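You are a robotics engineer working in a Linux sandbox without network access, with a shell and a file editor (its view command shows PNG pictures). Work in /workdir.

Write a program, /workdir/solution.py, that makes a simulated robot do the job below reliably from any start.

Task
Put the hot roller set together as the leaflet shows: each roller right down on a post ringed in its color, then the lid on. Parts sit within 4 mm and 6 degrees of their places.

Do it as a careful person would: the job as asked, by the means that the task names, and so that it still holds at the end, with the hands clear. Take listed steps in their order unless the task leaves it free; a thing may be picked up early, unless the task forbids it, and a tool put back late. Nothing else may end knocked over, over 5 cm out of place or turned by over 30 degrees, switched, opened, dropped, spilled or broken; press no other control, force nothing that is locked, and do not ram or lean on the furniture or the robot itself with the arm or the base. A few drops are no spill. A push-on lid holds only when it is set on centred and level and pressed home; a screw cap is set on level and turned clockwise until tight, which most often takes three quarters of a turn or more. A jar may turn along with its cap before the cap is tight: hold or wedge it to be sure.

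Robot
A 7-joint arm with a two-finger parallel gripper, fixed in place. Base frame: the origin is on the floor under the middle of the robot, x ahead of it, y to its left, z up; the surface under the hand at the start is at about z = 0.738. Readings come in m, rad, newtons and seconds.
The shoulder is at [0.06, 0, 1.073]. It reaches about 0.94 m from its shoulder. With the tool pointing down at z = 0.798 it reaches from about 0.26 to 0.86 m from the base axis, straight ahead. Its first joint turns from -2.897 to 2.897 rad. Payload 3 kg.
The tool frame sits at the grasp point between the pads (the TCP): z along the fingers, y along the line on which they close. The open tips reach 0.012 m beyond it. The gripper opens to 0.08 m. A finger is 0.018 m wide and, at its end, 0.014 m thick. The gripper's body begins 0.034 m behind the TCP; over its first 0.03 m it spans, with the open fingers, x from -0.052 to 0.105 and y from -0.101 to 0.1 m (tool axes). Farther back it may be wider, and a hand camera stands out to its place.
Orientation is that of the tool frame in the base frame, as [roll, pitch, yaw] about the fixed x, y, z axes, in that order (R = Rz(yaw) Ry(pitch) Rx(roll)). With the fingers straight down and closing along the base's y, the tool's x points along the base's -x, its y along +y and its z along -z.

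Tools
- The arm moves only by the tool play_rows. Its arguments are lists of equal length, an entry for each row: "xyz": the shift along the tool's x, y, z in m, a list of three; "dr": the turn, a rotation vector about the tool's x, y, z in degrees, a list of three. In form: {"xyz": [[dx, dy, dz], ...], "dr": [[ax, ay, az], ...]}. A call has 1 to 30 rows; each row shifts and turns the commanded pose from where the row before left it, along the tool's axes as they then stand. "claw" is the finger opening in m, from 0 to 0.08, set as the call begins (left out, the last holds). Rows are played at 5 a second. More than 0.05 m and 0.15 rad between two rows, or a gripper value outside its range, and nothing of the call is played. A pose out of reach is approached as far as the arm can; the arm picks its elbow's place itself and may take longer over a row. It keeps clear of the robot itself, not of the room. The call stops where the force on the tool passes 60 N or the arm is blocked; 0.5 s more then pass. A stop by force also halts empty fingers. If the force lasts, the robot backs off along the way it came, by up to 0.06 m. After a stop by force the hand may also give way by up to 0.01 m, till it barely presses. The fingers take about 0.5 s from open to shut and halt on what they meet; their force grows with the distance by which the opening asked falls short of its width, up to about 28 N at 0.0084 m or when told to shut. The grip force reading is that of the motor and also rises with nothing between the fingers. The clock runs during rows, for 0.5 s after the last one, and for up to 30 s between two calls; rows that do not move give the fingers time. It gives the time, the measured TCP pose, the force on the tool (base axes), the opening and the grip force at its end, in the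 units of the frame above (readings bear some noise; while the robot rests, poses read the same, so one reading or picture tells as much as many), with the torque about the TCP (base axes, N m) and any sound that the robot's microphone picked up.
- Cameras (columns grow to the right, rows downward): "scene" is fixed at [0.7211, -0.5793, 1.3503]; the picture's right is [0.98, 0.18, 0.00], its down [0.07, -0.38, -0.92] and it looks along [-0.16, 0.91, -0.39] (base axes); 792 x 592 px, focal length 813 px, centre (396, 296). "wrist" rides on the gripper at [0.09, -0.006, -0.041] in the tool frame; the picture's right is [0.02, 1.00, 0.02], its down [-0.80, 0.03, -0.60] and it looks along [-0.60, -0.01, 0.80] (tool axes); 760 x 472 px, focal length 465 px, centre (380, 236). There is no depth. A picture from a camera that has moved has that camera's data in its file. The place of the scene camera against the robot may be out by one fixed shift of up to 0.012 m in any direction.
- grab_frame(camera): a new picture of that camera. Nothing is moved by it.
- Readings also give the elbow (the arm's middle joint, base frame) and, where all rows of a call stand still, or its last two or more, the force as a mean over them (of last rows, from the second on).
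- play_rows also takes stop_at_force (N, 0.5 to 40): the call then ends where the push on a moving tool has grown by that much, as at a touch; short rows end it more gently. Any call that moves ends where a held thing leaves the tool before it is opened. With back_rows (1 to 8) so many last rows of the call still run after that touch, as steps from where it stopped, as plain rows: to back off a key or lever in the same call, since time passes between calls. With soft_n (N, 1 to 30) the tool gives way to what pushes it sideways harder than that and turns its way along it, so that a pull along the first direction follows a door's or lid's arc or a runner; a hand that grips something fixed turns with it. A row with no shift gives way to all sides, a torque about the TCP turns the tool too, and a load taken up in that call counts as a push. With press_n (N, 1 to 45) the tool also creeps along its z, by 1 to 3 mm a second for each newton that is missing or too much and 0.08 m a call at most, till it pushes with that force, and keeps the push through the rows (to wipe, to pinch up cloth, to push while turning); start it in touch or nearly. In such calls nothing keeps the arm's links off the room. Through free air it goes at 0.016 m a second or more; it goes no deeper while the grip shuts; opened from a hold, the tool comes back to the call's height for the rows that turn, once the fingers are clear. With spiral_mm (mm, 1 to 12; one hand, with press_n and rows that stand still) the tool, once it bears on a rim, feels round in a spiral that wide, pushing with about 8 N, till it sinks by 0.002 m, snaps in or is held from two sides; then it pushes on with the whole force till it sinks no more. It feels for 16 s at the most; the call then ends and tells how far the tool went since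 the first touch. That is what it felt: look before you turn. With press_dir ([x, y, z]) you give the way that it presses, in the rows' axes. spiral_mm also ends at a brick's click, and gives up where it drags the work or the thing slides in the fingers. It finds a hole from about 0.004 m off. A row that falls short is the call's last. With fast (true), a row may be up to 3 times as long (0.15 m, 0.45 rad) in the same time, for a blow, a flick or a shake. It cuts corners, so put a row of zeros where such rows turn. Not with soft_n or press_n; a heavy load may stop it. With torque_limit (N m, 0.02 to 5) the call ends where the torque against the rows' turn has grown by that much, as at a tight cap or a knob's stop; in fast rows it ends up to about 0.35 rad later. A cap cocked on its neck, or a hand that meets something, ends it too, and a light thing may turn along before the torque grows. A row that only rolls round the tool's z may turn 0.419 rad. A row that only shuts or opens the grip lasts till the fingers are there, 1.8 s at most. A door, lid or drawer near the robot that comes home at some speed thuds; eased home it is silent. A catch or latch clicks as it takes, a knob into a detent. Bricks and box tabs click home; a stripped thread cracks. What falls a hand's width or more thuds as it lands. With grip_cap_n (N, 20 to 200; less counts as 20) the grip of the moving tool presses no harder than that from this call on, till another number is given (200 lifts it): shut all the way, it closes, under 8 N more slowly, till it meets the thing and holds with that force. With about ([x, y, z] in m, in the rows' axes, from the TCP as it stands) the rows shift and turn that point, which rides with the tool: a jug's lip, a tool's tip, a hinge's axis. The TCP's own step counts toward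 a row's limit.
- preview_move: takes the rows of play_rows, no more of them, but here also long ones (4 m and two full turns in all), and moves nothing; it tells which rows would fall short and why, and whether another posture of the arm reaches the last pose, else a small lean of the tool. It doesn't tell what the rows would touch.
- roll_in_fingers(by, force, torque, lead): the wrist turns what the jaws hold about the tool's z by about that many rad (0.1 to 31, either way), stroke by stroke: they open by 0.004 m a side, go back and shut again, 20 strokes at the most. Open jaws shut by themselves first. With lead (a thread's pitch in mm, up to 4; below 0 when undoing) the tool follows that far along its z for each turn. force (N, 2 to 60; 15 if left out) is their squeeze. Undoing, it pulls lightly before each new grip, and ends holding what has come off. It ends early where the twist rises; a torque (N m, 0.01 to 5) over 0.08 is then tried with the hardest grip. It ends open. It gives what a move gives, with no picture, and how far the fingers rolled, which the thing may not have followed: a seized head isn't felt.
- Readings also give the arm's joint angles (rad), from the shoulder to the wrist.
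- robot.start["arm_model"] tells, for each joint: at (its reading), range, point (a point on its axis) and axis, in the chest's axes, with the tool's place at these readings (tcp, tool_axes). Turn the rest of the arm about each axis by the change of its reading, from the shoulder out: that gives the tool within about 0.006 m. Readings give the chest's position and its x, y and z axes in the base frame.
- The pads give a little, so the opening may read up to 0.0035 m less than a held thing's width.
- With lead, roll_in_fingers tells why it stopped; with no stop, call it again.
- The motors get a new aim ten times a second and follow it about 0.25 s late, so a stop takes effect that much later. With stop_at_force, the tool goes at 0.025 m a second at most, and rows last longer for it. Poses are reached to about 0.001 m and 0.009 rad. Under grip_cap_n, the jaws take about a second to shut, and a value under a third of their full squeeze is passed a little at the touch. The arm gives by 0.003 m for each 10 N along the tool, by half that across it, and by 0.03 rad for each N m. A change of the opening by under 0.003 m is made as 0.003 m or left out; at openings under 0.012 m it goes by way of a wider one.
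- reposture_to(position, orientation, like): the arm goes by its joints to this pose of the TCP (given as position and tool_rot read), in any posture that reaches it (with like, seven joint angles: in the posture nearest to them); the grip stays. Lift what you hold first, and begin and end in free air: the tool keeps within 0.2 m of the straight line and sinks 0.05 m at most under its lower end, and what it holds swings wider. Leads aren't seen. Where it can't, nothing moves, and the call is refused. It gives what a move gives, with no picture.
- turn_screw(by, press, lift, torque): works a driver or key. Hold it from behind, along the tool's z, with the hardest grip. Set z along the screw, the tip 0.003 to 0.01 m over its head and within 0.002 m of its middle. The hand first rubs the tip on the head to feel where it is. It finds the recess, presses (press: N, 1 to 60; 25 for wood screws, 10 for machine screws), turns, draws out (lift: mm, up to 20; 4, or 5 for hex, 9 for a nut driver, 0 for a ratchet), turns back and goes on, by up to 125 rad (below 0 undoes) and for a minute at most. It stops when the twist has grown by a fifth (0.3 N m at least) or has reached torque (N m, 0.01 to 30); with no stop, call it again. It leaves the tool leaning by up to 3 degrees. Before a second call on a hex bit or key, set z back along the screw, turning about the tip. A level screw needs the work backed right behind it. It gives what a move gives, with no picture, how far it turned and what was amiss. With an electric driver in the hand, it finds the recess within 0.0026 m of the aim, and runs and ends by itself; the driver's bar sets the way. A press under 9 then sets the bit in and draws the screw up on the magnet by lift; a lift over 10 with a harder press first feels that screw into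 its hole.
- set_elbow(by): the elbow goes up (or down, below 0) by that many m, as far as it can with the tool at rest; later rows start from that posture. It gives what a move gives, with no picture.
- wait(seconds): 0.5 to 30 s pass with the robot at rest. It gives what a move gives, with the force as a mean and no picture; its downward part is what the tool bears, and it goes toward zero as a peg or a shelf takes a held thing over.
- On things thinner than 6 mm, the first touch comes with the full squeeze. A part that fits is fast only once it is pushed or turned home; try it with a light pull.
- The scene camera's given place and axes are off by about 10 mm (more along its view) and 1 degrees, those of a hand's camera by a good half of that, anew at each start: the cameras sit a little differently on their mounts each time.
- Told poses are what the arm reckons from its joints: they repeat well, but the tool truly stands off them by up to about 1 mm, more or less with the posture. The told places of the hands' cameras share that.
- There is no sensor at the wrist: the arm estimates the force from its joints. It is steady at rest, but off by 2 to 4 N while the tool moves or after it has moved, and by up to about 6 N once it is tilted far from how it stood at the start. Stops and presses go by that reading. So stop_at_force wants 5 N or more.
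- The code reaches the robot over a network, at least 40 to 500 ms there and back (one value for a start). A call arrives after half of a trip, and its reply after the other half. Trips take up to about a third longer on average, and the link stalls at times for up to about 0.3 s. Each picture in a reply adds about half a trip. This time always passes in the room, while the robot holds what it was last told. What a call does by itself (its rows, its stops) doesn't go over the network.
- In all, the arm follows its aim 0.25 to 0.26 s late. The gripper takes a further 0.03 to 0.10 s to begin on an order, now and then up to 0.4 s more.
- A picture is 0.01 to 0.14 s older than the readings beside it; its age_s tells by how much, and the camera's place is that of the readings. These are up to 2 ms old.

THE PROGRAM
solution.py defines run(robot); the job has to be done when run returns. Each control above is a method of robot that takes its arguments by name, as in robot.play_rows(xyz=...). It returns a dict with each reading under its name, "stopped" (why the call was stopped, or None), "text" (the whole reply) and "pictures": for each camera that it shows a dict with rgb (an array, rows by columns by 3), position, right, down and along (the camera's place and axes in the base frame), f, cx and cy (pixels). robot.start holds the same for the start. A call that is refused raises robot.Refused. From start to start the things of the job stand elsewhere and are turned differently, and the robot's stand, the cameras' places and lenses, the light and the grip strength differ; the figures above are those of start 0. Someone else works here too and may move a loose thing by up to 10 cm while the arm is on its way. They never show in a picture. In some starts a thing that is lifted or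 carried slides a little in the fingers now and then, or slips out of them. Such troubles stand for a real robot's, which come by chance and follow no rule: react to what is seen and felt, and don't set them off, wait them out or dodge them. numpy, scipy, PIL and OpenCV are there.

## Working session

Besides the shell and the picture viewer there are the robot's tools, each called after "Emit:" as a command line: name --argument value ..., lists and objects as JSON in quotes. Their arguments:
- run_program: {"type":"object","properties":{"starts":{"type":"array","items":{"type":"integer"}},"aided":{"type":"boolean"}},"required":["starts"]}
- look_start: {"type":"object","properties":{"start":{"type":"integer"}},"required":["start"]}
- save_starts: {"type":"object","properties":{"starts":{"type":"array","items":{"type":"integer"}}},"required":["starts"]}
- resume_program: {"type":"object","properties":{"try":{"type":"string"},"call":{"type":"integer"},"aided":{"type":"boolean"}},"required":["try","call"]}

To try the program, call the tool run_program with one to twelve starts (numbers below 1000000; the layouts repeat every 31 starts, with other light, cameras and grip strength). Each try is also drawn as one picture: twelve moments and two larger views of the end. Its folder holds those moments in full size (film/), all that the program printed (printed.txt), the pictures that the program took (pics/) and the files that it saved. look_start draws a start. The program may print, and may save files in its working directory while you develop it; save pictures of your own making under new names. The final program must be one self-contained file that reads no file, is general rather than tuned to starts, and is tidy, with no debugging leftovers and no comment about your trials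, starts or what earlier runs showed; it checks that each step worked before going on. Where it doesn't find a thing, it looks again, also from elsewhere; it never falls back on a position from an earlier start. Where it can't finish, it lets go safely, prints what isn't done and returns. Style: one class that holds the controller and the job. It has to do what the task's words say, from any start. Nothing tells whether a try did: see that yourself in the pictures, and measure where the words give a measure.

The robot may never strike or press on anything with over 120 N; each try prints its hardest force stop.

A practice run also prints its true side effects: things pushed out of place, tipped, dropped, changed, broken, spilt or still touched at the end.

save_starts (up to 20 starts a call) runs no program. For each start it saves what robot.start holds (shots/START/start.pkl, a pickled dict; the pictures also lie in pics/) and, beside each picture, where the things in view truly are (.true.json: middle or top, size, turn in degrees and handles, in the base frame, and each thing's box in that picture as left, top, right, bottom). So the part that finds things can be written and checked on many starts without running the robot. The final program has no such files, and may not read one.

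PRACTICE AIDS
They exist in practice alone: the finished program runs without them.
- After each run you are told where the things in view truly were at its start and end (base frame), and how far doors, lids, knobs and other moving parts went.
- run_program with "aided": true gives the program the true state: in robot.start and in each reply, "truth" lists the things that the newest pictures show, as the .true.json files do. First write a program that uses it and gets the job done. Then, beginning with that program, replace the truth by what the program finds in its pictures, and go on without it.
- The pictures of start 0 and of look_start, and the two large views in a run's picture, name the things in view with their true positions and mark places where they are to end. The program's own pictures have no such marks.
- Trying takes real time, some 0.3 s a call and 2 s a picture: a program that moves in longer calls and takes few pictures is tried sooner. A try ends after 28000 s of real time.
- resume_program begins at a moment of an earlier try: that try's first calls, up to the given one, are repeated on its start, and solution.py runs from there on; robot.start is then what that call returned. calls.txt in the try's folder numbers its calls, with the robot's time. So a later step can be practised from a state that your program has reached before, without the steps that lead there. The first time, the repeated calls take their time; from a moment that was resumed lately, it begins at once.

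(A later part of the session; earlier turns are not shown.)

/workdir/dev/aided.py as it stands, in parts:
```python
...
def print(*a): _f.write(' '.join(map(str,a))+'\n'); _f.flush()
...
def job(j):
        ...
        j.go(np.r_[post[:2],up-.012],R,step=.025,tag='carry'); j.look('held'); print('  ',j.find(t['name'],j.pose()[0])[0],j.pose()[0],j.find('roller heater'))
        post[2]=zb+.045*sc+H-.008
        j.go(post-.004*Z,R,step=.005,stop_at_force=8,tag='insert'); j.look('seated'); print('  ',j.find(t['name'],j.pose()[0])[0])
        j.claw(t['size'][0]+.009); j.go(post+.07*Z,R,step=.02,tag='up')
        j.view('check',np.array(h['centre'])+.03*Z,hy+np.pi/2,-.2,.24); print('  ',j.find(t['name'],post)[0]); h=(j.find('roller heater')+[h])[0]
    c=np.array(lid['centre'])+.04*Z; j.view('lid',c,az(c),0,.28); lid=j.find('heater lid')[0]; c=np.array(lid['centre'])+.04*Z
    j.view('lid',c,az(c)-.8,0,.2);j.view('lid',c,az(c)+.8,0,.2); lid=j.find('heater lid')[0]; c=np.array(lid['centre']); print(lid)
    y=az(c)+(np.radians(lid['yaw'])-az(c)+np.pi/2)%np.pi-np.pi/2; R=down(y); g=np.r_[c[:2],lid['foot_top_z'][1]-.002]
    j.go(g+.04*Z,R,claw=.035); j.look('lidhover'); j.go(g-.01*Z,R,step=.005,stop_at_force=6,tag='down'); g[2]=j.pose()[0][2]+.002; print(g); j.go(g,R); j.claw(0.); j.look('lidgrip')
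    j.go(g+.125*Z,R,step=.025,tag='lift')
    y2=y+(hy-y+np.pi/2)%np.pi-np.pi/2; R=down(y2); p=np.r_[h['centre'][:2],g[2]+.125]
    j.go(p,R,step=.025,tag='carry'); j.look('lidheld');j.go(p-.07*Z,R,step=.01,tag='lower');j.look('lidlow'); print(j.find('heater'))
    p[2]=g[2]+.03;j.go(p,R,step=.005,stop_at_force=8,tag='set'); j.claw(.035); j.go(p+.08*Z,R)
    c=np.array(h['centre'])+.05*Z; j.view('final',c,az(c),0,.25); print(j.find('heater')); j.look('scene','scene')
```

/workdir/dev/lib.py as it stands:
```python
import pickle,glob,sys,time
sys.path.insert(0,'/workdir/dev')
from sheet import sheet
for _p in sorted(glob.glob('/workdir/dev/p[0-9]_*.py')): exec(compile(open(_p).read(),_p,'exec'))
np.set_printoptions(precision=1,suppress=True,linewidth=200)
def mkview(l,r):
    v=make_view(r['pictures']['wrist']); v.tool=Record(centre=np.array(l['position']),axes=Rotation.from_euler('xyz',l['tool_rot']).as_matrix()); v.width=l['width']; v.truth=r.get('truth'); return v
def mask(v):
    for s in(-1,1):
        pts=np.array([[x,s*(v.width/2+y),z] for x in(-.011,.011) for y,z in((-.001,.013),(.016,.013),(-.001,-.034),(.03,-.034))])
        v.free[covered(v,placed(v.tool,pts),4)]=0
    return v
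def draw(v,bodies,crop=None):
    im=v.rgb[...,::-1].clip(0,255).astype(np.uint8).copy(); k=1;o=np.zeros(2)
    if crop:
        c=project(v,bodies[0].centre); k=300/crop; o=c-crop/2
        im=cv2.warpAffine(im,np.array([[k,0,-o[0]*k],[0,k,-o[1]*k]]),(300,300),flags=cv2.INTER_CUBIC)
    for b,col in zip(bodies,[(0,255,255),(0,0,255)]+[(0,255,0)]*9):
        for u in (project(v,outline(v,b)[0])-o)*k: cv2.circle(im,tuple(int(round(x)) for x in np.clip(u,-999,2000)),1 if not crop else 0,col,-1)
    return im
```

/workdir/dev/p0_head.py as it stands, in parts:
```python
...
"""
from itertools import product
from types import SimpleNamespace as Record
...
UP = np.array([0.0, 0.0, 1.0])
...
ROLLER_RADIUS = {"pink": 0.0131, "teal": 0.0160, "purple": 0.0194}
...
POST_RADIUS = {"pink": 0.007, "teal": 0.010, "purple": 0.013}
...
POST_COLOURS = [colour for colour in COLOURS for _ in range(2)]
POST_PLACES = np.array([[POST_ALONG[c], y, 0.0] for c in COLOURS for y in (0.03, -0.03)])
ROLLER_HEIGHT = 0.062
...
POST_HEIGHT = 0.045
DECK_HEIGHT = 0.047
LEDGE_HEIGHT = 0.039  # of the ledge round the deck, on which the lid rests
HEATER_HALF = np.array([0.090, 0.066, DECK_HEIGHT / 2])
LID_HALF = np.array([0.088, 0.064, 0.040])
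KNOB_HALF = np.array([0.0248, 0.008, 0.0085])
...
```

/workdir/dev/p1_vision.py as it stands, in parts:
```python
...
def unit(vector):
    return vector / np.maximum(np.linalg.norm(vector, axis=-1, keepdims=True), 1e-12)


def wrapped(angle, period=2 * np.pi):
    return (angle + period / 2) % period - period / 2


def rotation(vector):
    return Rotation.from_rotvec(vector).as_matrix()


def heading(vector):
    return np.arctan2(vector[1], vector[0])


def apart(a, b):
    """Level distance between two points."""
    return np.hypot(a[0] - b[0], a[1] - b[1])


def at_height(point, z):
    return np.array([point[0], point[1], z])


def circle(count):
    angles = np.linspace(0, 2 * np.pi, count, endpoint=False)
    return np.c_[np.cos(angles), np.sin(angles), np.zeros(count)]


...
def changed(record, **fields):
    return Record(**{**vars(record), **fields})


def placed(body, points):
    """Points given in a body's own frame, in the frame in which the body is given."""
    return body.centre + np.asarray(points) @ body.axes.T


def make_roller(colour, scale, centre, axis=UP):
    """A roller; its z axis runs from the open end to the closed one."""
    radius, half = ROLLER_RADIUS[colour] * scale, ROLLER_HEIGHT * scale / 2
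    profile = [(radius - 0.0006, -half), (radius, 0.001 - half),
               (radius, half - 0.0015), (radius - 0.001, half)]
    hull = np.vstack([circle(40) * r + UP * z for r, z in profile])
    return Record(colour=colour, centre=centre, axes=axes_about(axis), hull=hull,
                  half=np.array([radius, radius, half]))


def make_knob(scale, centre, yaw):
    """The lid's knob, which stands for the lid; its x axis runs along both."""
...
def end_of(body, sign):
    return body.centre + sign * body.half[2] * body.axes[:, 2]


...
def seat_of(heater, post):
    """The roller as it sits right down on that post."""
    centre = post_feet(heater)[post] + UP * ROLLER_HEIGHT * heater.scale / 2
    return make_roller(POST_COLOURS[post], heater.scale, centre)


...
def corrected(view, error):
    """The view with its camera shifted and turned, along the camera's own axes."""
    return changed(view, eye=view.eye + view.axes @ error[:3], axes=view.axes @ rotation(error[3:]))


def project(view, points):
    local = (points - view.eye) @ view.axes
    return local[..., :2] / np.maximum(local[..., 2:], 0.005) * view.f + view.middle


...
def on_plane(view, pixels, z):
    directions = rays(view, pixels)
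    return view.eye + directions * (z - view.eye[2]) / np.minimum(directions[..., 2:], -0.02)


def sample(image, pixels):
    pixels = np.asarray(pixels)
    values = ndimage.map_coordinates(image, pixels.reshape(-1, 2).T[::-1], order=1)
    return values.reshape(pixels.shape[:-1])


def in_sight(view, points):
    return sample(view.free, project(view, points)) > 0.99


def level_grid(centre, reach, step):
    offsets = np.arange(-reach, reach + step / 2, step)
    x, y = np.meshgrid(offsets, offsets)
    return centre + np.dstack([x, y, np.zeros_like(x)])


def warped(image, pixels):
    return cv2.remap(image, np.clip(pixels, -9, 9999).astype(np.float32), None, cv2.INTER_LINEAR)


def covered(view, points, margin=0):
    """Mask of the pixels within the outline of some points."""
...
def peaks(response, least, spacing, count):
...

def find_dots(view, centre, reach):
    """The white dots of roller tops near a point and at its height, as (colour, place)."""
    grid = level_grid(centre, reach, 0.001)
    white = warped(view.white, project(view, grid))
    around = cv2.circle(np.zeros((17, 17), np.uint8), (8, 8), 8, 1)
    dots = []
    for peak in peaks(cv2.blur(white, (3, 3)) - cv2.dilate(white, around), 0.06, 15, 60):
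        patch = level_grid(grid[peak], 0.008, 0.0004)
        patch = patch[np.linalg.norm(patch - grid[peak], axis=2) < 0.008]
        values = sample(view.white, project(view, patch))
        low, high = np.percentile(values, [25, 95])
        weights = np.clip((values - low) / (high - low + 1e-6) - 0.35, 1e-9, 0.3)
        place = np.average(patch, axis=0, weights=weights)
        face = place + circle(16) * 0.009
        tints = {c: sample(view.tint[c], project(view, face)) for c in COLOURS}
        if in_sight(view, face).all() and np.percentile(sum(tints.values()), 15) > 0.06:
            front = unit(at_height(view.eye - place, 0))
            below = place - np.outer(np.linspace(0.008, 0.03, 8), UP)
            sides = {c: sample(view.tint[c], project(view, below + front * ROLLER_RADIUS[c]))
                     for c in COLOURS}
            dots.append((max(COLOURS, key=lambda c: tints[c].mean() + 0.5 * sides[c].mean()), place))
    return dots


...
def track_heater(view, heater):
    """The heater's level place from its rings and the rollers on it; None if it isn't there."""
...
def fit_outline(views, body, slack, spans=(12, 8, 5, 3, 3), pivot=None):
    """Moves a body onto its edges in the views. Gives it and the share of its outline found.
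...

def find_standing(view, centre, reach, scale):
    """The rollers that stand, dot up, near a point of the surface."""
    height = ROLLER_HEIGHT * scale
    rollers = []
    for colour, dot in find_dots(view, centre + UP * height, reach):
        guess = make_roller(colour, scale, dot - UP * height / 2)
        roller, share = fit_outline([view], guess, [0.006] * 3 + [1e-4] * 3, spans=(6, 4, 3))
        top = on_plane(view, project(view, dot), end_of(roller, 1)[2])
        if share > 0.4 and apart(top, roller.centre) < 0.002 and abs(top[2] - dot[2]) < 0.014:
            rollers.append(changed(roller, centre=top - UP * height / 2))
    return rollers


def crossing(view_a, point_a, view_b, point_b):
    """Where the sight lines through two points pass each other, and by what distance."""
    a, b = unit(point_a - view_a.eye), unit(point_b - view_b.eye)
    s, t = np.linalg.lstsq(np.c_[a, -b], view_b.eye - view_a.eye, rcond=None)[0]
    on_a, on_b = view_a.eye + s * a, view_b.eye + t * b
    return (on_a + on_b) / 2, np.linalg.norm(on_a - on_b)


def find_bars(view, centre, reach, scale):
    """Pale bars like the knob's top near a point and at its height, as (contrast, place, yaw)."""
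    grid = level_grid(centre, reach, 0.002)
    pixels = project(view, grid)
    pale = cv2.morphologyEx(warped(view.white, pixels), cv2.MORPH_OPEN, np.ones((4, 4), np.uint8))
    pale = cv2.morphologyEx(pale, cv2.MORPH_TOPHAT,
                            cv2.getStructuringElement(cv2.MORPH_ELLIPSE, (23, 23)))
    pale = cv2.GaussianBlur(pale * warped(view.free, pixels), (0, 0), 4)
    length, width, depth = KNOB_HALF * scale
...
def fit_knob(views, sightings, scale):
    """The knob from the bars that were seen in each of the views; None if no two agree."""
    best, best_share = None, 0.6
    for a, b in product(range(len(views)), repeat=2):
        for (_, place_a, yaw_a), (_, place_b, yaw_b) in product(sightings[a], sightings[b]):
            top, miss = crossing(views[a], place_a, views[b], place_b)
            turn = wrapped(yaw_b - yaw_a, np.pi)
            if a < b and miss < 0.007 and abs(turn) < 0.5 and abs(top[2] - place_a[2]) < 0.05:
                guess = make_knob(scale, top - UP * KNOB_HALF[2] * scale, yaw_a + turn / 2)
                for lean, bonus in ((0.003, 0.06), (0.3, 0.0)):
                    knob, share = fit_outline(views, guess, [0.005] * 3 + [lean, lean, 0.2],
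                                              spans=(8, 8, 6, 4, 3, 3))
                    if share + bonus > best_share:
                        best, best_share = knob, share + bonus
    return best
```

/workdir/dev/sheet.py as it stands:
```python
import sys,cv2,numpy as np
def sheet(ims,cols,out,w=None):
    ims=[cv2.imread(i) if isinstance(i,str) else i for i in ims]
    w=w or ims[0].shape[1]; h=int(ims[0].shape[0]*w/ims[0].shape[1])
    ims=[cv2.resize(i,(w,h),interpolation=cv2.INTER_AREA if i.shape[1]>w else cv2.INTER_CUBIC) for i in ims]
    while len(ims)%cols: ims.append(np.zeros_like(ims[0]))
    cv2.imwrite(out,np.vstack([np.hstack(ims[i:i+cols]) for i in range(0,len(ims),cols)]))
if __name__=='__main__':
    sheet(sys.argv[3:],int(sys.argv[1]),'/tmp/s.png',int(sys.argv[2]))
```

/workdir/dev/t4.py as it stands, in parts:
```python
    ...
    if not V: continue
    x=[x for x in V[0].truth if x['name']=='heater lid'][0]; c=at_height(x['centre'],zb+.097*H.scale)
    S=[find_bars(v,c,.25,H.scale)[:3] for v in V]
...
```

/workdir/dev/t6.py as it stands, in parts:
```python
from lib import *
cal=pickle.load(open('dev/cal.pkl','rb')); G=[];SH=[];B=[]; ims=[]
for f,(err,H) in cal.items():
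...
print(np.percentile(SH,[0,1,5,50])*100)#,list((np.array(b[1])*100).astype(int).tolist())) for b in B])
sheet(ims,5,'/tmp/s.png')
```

```bash
cd /workdir && python3 - <<'EOF'
s=open('dev/p0_head.py').read()
s+='''KNOB_HEIGHT = 0.0876  # of its middle over the lid's rim
BOARD_THICKNESS = 0.006
LEAFLET_BEHIND = 0.17  # the hand keeps out of the room behind the heater, where the leaflet leans
LEAFLET_SLOPE = 0.5

# The robot.
TABLE_Z = 0.738  # roughly; it only aims the first pictures
SHOULDER = np.array([0.06, 0.0, 1.073])
FINGERS_DOWN = np.diag([-1.0, 1.0, -1.0])
MAX_STRETCH = 0.705  # from the shoulder to the wrist
YAW_MIDDLE, YAW_RANGE = 0.8, 2.6  # the tool's yaw against the arm's direction
CAMERA_PLACE = np.array([0.088, 0.0, -0.044])
CAMERA_AIM = np.array([-0.52, 0.0, 0.854])
HAND_BOXES = np.array([  # lowest and highest corners in the tool frame, mirrored in y
    [[-0.024, 0.0, -0.060], [0.024, 0.104, -0.031]],
    [[-0.035, 0.0, -0.105], [0.035, 0.106, -0.050]],
    [[-0.054, 0.0, -0.085], [-0.025, 0.021, -0.038]],
    [[0.066, 0.0, -0.060], [0.106, 0.025, -0.041]],
    [[0.030, 0.0, -0.100], [0.118, 0.025, -0.055]],
    [[-0.050, 0.0, -0.150], [0.050, 0.092, -0.105]],
    [[-0.080, 0.0, -0.330], [0.080, 0.080, -0.150]]])
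FINGER_BOXES = np.array([  # likewise, with the fingers shut
    [[-0.009, 0.0, -0.012], [0.009, 0.015, 0.012]],
    [[-0.011, 0.0, -0.034], [0.011, 0.027, -0.012]]])
GRIP_BACK = 0.006  # the TCP stays this far short of the point that it grips
GRIP_PLAY = 0.012  # the fingers open this much wider than the thing
ROLLER_LEANS = np.radians([0, 180] + [sign * lean for sign in (1, -1)
                                      for lean in (10, 20, 30, 45, 60, 70, 90, 110, 135, 160)])
KNOB_LEANS = np.radians([0, 10, -10, 20, -20, 30, -30])
'''
open('dev/p0_head.py','w').write(s)

s=open('dev/p1_vision.py').read()
s=s.replace('''def heading(vector):''','''def swing(a, b):
    """The shortest turn from one direction to another, as a rotation vector."""
    normal = np.cross(a, b)
    return unit(normal) * np.arctan2(np.linalg.norm(normal), a @ b)


def heading(vector):''')
s=s.replace('''def make_roller(''','''def carried(frame, body):
    """A body given in a frame, in the frame in which that frame is given."""
    return changed(body, centre=placed(frame, body.centre), axes=frame.axes @ body.axes)


def inverse(frame):
    return Record(centre=-frame.centre @ frame.axes, axes=frame.axes.T)


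def make_roller(''')
s=s.replace('''    return make_roller(POST_COLOURS[post], heater.scale, centre)
''','''    return changed(make_roller(POST_COLOURS[post], heater.scale, centre), post=post)


def lid_seat(heater):
    """The knob as it stands with the lid on."""
    centre = heater.centre + UP * (LEDGE_HEIGHT - DECK_HEIGHT + KNOB_HEIGHT) * heater.scale
    return make_knob(heater.scale, centre, heading(heater.axes[:, 0]))


def twist(a, b):
    """The turn about the vertical that lays one body's x axis along another's, either way."""
    return wrapped(heading(b.axes[:, 0]) - heading(a.axes[:, 0]), np.pi)
''')
s=s.replace('''def find_dots(''','''def find_colours(view):
    """Roughly where on the table the three colours lie close together."""
    grid = level_grid(at_height(SHOULDER, TABLE_Z + DECK_HEIGHT), 1.0, 0.004)
    pixels = project(view, grid)
    density = np.linalg.norm(grid[..., :2] - SHOULDER[:2], axis=2) < 1.0
    for tint in view.tint.values():
        tint = cv2.morphologyEx(tint, cv2.MORPH_TOPHAT, np.ones((51, 51), np.uint8))
        tint = cv2.morphologyEx(tint, cv2.MORPH_OPEN, np.ones((7, 7), np.uint8))
        density = density * cv2.GaussianBlur(np.float32(warped(tint, pixels) > 0.3), (0, 0), 20)
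    return [grid[peak] for peak in peaks(density, 1e-9, 101, 1)]


def find_dots(''')
s=s.replace('''def find_standing(''','''def is_there(views, body, share):
    """Whether a fitted body shows enough of its outline and, if a roller, of its colour."""
    if not body.colour:
        return share > 0.7
    tints = np.concatenate([view.tint[body.colour][covered(view, placed(body, body.hull))
                                                   & (view.free > 0)] for view in views])
    return share > 0.62 and (tints > 0.22).sum() > 0.55 * len(tints)


def find_standing(''')
s=s.replace('''        if share > 0.4 and apart(top, roller.centre) < 0.002 and abs(top[2] - dot[2]) < 0.014:
''','''        if (apart(top, roller.centre) < 0.002 and abs(top[2] - dot[2]) < 0.014
                and is_there([view], roller, share)):
''')
s=s.replace('''def find_bars(''','''def without(view, bodies):
    """The view with what these bodies cover left out."""
    free = view.free.copy()
    for body in bodies:
        free[covered(view, placed(body, body.hull), 4)] = 0
    return changed(view, free=free)


def find_patches(view, colour, z):
    """Places at the height z behind patches of about a roller's colour and size."""
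    mask = np.uint8((view.tint[colour] > 0.25) & (view.free > 0))
    mask = cv2.morphologyEx(mask, cv2.MORPH_OPEN, np.ones((11, 11), np.uint8))
    _, _, stats, middles = cv2.connectedComponentsWithStats(mask)
    places = on_plane(view, middles[1:], z)
    areas = stats[1:, cv2.CC_STAT_AREA] * ((places - view.eye) @ view.axes[:, 2] / view.f) ** 2
    sizes = areas / (2 * ROLLER_RADIUS[colour] * ROLLER_HEIGHT)
    return [places[i] for i in np.argsort(np.abs(np.log(sizes))) if 0.25 < sizes[i] < 3.5]


def closed_end_vote(views, roller):
    """Above 0 where the roller's z end shows a pale dot, or its other end a dark hole."""
    vote = 0.0
    for view, sign in product(views, (1, -1)):
        middle, round_it = end_of(roller, sign), circle(16) @ roller.axes.T
        facing = sign * roller.axes[:, 2] @ unit(view.eye - middle)
        if facing > 0.2 and in_sight(view, middle + round_it * 0.003).all():
            inner, outer = (sample(view.white, project(view, middle + round_it * radius))
                            for radius in (0.0025, roller.half[0] - 0.0035))
            contrast = np.percentile(inner, 70) - np.median(outer)
            vote += sign * facing ** 2 * np.clip(contrast - 0.1, -0.5, 0.5)
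    return vote


def fit_fallen(views, colour, place, scale):
    """A roller in any position near a place, from views all round it; None if none is there."""
    sightings = [(view, min(patches, key=lambda patch: apart(patch, place))) for view in views
                 for patches in [find_patches(view, colour, place[2])] if patches]
    if len(sightings) < 2:
        return None
    centre = min((crossing(*a, *b) for a, b in combinations(sightings, 2)), key=lambda c: c[1])[0]
    evidence = [np.where(view.tint[colour] > 0.25, 1, -1) * view.free for view in views]

    def overlap(roller):
        return sum(pixels[covered(view, placed(roller, roller.hull))].sum()
                   for view, pixels in zip(views, evidence))

    axes = [UP, *circle(24)[:12], *unit(circle(16) + 0.5 * UP), *unit(circle(10) + 1.5 * UP)]
    guesses = sorted((make_roller(colour, scale, centre, axis) for axis in axes), key=overlap)
    fits = [fit_outline(views, guess, [0.02] * 3 + [0.5, 0.5, 1e-4], (25, 18, 12, 8, 5, 3, 3))
            for guess in guesses[-4:]]
    roller, share = max(fits, key=lambda fit: overlap(fit[0]))
    vote = closed_end_vote(views, roller)
    if not is_there(views, roller, share) or abs(vote) < 0.01:
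        return None
    return make_roller(colour, scale, roller.centre, np.sign(vote) * roller.axes[:, 2])


def find_bars(''')
s=s.replace("best, best_share = None, 0.6\n","best, best_share = None, 0.76\n")
open('dev/p1_vision.py','w').write(s)
s=open('dev/p0_head.py').read().replace("from itertools import product","from itertools import combinations, product")
open('dev/p0_head.py','w').write(s)
EOF
cat > dev/p2_plan.py <<'EOF'


# ---------------------------------------------------------------------------- poses and grips

def pointing(yaw, tilt=0.0):
    """Tool axes with the fingers down, tilted towards the yaw, and the camera behind them."""
    return rotation(UP * yaw) @ rotation([0, -tilt, 0]) @ FINGERS_DOWN


def attitude(pose):
    """The tool's two leans and its yaw, the yaw within the turn that the wrist allows."""
    lean = swing(-UP, pose.axes[:, 2])
    middle = heading(pose.centre - SHOULDER) + YAW_MIDDLE
    yaw = middle + wrapped(heading(-rotation(-lean) @ pose.axes[:, 0]) - middle)
    return rotation(-UP * yaw) @ lean + UP * yaw


def stretch(pose):
    """How far the wrist is from the shoulder."""
    along = pose.axes[:, 2]
    flange = pose.centre - 0.207 * along - SHOULDER
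    return np.linalg.norm(flange - 0.088 * unit(flange - along * (flange @ along)))


def raised(pose, height):
    return changed(pose, centre=pose.centre + UP * height)


def path(start, goal, step=0.035, turn=0.13):
    """Poses on the straight way to a goal, a step or a turn apart."""
    first, last = attitude(start), attitude(goal)
    angle = np.linalg.norm((last - first)[:2]) + abs((last - first)[2])
    count = int(max(np.linalg.norm(goal.centre - start.centre) / step, angle / turn)) + 2
    return [Record(centre=centre, axes=rotation(UP * yaw) @ rotation([x, y, 0]) @ FINGERS_DOWN)
            for centre, (x, y, yaw) in zip(np.linspace(start.centre, goal.centre, count)[1:],
                                           np.linspace(first, last, count)[1:])]


def rows_of(poses):
    steps = [carried(inverse(a), b) for a, b in zip(poses, poses[1:])]
    turns = Rotation.from_matrix([step.axes for step in steps]).as_rotvec()
    return {"xyz": [step.centre.tolist() for step in steps], "dr": np.degrees(turns).tolist()}


def view_pose(target, distance, turn, tilt):
    """A tool pose from which the camera faces a target, turned off the arm's direction."""
    for _ in range(20):
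        axes = pointing(heading(target - SHOULDER) + turn, tilt)
        pose = Record(centre=target - axes @ (CAMERA_PLACE + distance * CAMERA_AIM), axes=axes)
        if stretch(pose) < MAX_STRETCH - 0.005:
            break
        turn, tilt, distance = 0.92 * turn, tilt + 0.025, distance + 0.003
    return pose


def box_surface(half):
    """Points on the faces of a box about the origin."""
    points = np.array(list(product(*(np.linspace(-h, h, int(h / 0.005) + 2) for h in half))))
    return points[(np.abs(points) >= np.array(half) - 1e-9).any(axis=1)]


def rod_surface(radius, half):
    """Points on the wall and the axis of an upright cylinder about the origin."""
    section = np.vstack([circle(16) * radius, np.zeros(3)])
    return np.vstack([section + UP * z for z in np.linspace(-half, half, 7)])


def surface(body):
    """Points on a roller, or on a knob and the lid under it."""
    if body.colour:
        return placed(body, rod_surface(body.half[0], body.half[2]))
    half = LID_HALF * body.half[0] / KNOB_HALF[0]
    lid = box_surface(half) - UP * (half[2] + body.half[2])
    return placed(body, np.vstack([lid, box_surface(body.half)]))


def heater_surface(heater):
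    posts = [place + UP * POST_HEIGHT / 2 + rod_surface(POST_RADIUS[colour], POST_HEIGHT / 2)
             for colour, place in zip(POST_COLOURS, POST_PLACES)]
    base = box_surface(HEATER_HALF) - UP * HEATER_HALF[2]
    return placed(heater, np.vstack([base, *posts]) * heater.scale)


def depth_of(axes, boxes):
    """How far boxes of the hand reach below the TCP."""
    down = -axes[2]
    return (boxes * [down[0], abs(down[1]), down[2]]).max(axis=1).sum(axis=1).max()


def clearance(pose, boxes, points):
    """The least gap between boxes of the hand and some points."""
    local = (points - pose.centre) @ pose.axes
    local[:, 1] = np.abs(local[:, 1])
    local = local[(local < [0.14, 0.13, 0.035]).all(axis=1) & (local[:, 0] > -0.1), None]
    return np.maximum(boxes[:, 0] - local, local - boxes[:, 1]).max(axis=2).min(initial=0.02)


def grip_kinds(body):
    """Ways to hold a body, as (tool axes in it, height of the grip in it, width, drawback)."""
    length, width, height = 2 * body.half
    if not body.colour:
        return [(pointing(yaw, lean), 0.008 * abs(np.sin(lean)), across, drawback)
                for yaw, across, drawback in ((0, width, 0), (np.pi / 2, length, 0.5))
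                for lean in KNOB_LEANS]
    by_wall = [(pointing(0, lean), share * height, width, drawback)
               for share, drawback in ((0.14, 0), (0.29, 0.1), (-0.25, 0.2)) for lean in ROLLER_LEANS]
    by_ends = [(rotation([sign * np.pi / 2, 0, 0]), 0, height, 0.5) for sign in (1, -1)]
    return by_wall + by_ends


def grips(body, obstacles, floor):
    """Tool poses that hold a body within reach and clear of the obstacles, the best first.

    Grips of one kind hold it alike, so it can be taken by one and set down by another.
    """
    points = np.vstack([obstacles, surface(body)])
    ground = min(floor, surface(body)[:, 2].min())
    spins = [body.axes @ rotation(UP * heading(way)) for way in circle(24 if body.colour else 2)]
    found = []
    for (kind, (axes, height, width, drawback)), spin in product(enumerate(grip_kinds(body)), spins):
        axes = spin @ axes
        if axes[2, 2] > -0.3 or abs(axes[2, 1]) > 0.6:
            continue
        grip = Record(centre=placed(body, UP * height) - GRIP_BACK * axes[:, 2], axes=axes,
                      body=body, kind=kind, width=width)
        fingers = FINGER_BOXES + [0, (width + GRIP_PLAY) / 2, 0]
        lowest = max(floor + depth_of(axes, HAND_BOXES), ground + depth_of(axes, fingers))
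        if grip.centre[2] < lowest or stretch(grip) > MAX_STRETCH:
            continue
        gap = clearance(grip, np.vstack([HAND_BOXES, fingers]), obstacles)
        if gap > 0.001 and clearance(grip, HAND_BOXES, points[len(obstacles):]) > 0:
            yaw = attitude(grip)[2] - heading(grip.centre - SHOULDER)
            if abs(yaw - YAW_MIDDLE) < YAW_RANGE:
                grip.cost = (drawback + 2 * (1 + axes[2, 2]) + abs(axes[2, 1]) + 0.02 * abs(yaw)
                             + 1.5 * np.exp(-gap / 0.004))
                found.append(grip)
    return sorted(found, key=lambda grip: grip.cost)


def aimed(pose, held, goal):
    """The tool pose nearest to the given one that brings a held body to its goal."""
    axes = rotation(swing(pose.axes @ held.axes[:, 2], goal.axes[:, 2])) @ pose.axes
    if not goal.colour:
        axes = rotation(UP * twist(changed(held, axes=axes @ held.axes), goal)) @ axes
    return changed(pose, centre=goal.centre - axes @ held.centre, axes=axes)
EOF
cat > dev/t7.py <<'EOF'
from lib import *
cal=pickle.load(open('dev/cal.pkl','rb')); ims=[]
for f,(err,H) in cal.items():
    L=pickle.load(open(f,'rb')); zb=H.centre[2]-DECK_HEIGHT*H.scale
    V={t:mask(corrected(mkview(l,r),err)) for t,l,r in L if t.startswith('lid') or t=='final'}
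    if not V: continue
    x=[x for x in V['lid'].truth if x['name']=='heater lid'][0]; k=make_knob(H.scale,at_height(x['centre'],zb+KNOB_HEIGHT*H.scale),np.radians(x['yaw']))
    sl=[.004,.004,.001,1e-4,1e-4,.1]
    a,s1=fit_outline([V['lidhover']],changed(k,centre=k.centre+[.001,-.001,0]),sl); s2=max(fit_outline([V['lidhover']],changed(k,centre=k.centre+d*.04),sl)[1] for d in circle(6))
    held=carried(inverse(V['lidgrip'].tool),k); held.centre[1]=0; o=''
    for t in('lidgrip','lidheld','lidlow'):
        v=V[t]; b=carried(v.tool,changed(held,centre=held.centre+[.003,0,-.002]))
        b,s=fit_outline([v],b,[.005,.001,.006,.02,.1,1e-4],spans=(40,25,12,6,3,3),pivot=v.tool.centre); b=carried(inverse(v.tool),b)
        o+=' %s %.1f %.2f'%((b.centre-held.centre)*1000,np.degrees(b.axes[0,2]),s)
        if t=='lidheld': ims.append(draw(v,[carried(v.tool,b),carried(v.tool,held)]))
    for t in('lidheld','lidlow','final'):
        h=track_heater(V[t],H); o+=' %s'%(h and np.round(apart(h.centre,H.centre)*1000,1))
    print(f[14:16],(a.centre-k.centre)*1000,'%.2f %.2f'%(s1,s2),o)
sheet(ims[:9],3,'/tmp/s.png')
EOF
python3 dev/t7.py
```

```text
10 [ 0.4  1.3 -0.1] 0.80 0.62  [ 2.8 -0.2 -1.6] 0.3 0.44 [ 2.5 -0.1 -2. ] 0.2 0.44 [ 1.4  0.4 -2.2] 0.3 0.48 0.5 0.3 0.1
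12 [ 0.3  0.1 -0.1] 0.77 0.64  [-0.8 -0.1  1.6] 1.8 0.64 [-0.5 -0.   1.5] 1.7 0.68 [-0.2 -0.1  0.9] 1.5 0.56 0.3 0.4 0.7
9/ [-0.4  0.9 -0.3] 0.99 0.51  [ 2.4  0.2 -1.9] -0.0 0.44 [-0.6  0.3  1.1] 1.6 0.68 [ 1.1  0.2 -0.1] 0.8 0.56 0.5 0.4 0.7
13 [-0.   0.4 -0.2] 0.98 0.56  [ 0.3 -0.1 -0.1] 1.1 0.60 [-0.3  0.   0.2] 1.3 0.68 [ 1.  -0.7  0.1] 1.0 0.72 0.2 0.5 0.3
14 [ 0.7  0.8 -0.3] 0.98 0.53  [-0.2  0.4  0.8] 1.1 0.93 [-0.8  0.5  2.5] -2.1 1.00 [-0.9  0.3  3.6] -5.8 1.00 0.1 0.1 0.2
15 [ 0.3 -0.7 -0.3] 0.70 0.49  [-1.9 -0.7  2.4] 2.2 0.84 [-2.7 -0.1  2.9] 2.5 0.84 [-2.5 -0.3  2.5] 2.4 0.80 0.2 0.5 None
17 [ 0.1  1.1 -0.3] 0.97 0.46  [-1.4  0.   0.7] 1.9 0.68 [-1.   0.   0.8] 2.0 0.68 [ 1.   0.3 -1.6] 0.7 0.64 0.2 0.4 0.2
18 [-0.1  0.9 -0.1] 1.00 0.35  [-0.7 -0.3  1.1] 1.6 0.72 [ 2.1  0.2 -1. ] 0.3 0.48 [ 1.3  0.4 -0.5] 0.7 0.44 1.0 1.0 0.5
20 [ 0.4  0.1 -0.5] 0.91 0.56  [-1.2  0.3  1.4] 2.1 0.72 [ 1.8  0.3 -2.1] 0.3 0.40 [ 0.  -0.   1.3] 1.7 0.44 None 0.2 0.7
22 [ 1.2 -0.3 -1.1] 0.84 0.47  [-1.7 -0.2  2.5] 2.3 0.80 [-1.4 -0.3  1.7] 1.9 0.80 [-1.1 -0.   0.4] 1.5 0.72 0.4 0.4 0.2
25 [ 0.4  0.6 -0.4] 0.87 0.20  [-0.9  0.1  1.8] 1.8 0.80 [-1.4 -0.   1.8] 1.8 0.80 [-1.   0.1  1.8] 1.7 0.76 0.5 None None
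3/ [-0.1 -1.3  0.4] 0.94 0.63  [-1.4  0.1  1.4] 1.8 0.76 [-0.3 -0.   0.6] 1.3 0.68 [-0.3 -0.2  0.5] 1.2 0.56 0.4 0.7 0.6
4/ [ 0.8  1.1 -0.9] 0.91 0.51  [-2.1 -0.3  1.9] 1.8 0.76 [-2.  -0.4  1.9] 1.8 0.72 [-1.7 -0.3  1.4] 1.6 0.72 0.2 None None
6/ [ 1.1  0.8 -0.6] 0.91 0.47  [-1.1 -0.   1. ] 1.5 0.76 [-0.8 -0.2  1.3] 1.6 0.76 [-0.6 -0.3  1. ] 1.4 0.76 0.2 0.5 None
```

View /tmp/s.png

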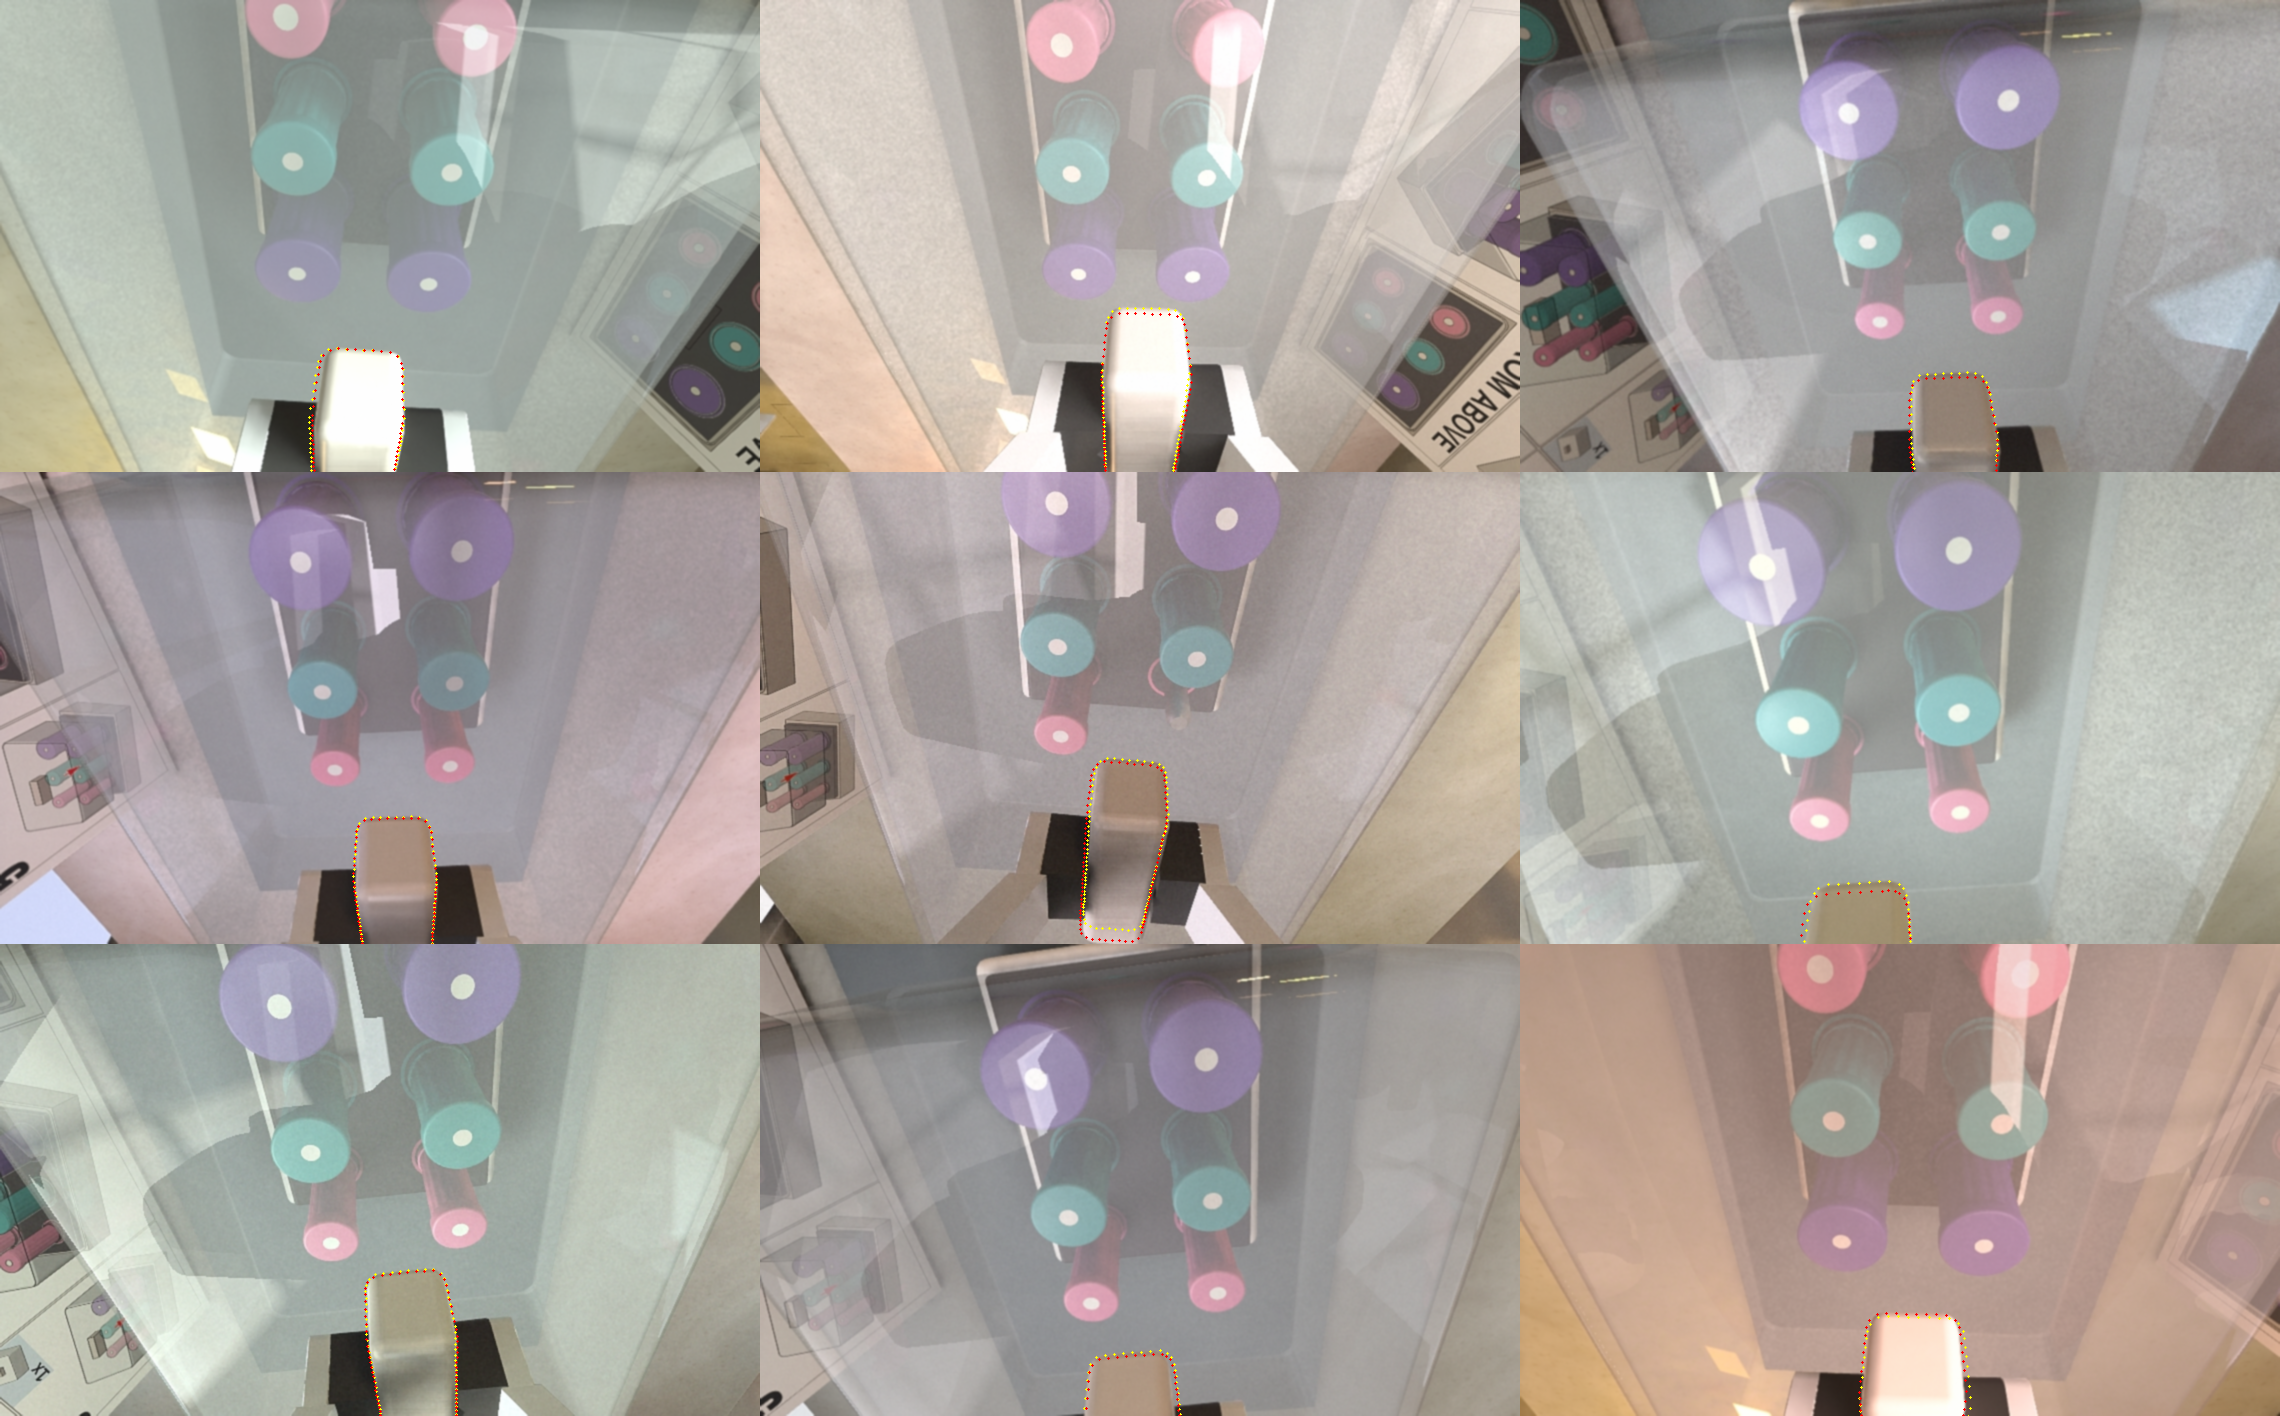

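```bash
cd /workdir && cat > /tmp/a.py <<'EOF'
import sys; sys.path.insert(0,'dev')
from lib import *
for s in (14,15):
  L=pickle.load(open(f'runs/005_start{s}/log.pkl','rb'))
  for t,l,r in L:
    if t in('lidgrip','lidheld','lidlow') or (s==14 and t in('gripped','held')):
        T=Record(centre=np.array(l['position']),axes=Rotation.from_euler('xyz',l['tool_rot']).as_matrix())
        X=[x for x in r['truth'] if ('lid' in x['name'] if 'lid' in t else x['name'].endswith('roller'))]
        if X:
            x=min(X,key=lambda x:np.linalg.norm(x['centre']-T.centre)); print(s,t,placed(inverse(T),x['centre'])*1000,x['tilt'],l['width'],l['gripper_force'],l['time'])
EOF
python3 /tmp/a.py
```

```text
14 gripped [ 0.1 -0.6 23.1] 0 0.0247 35.9 18.1
14 held [ 0.9 -0.8 23.1] 1 0.0247 36.4 22.4
14 gripped [ 0.1  0.  22.2] 1 0.0248 35.9 36.7
14 held [-42.4 -39.4  73.7] 0 0.0 27.5 42.0
14 gripped [-1.4 -0.1 22.6] 0 0.0313 36.1 56.4
14 held [-0.7 -0.1 22.4] 0 0.0313 35.9 61.4
14 gripped [-1.2  0.1 22.4] 0 0.0309 36.2 75.4
14 held [-1.4 -0.4 21.7] 0 0.0309 36.4 79.5
14 gripped [ 0.7  0.3 22.9] 0 0.0381 36.0 94.1
14 held [ 0.6 -0.4 22.8] 0 0.0381 36.0 98.4
14 gripped [ 0.2 -0.  23. ] 0 0.0377 36.1 114.1
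14 held [-0.4  0.1 23.2] 0 0.0377 35.9 118.2
14 lidgrip [ 0.2  0.3 43. ] 0 0.0148 36.2 139.8
14 lidheld [ 1.   0.4 43. ] 0 0.0148 35.8 144.1
14 lidlow [ 0.3  0.2 42.6] 1 0.0148 36.4 146.2
15 lidgrip [ 0.7 -0.1 43.8] 0 0.0154 47.1 160.2
15 lidheld [ 1.1  0.9 43.9] 0 0.0154 46.9 165.4
15 lidlow [ 0.2  0.6 43.7] 0 0.0154 46.8 168.1
```

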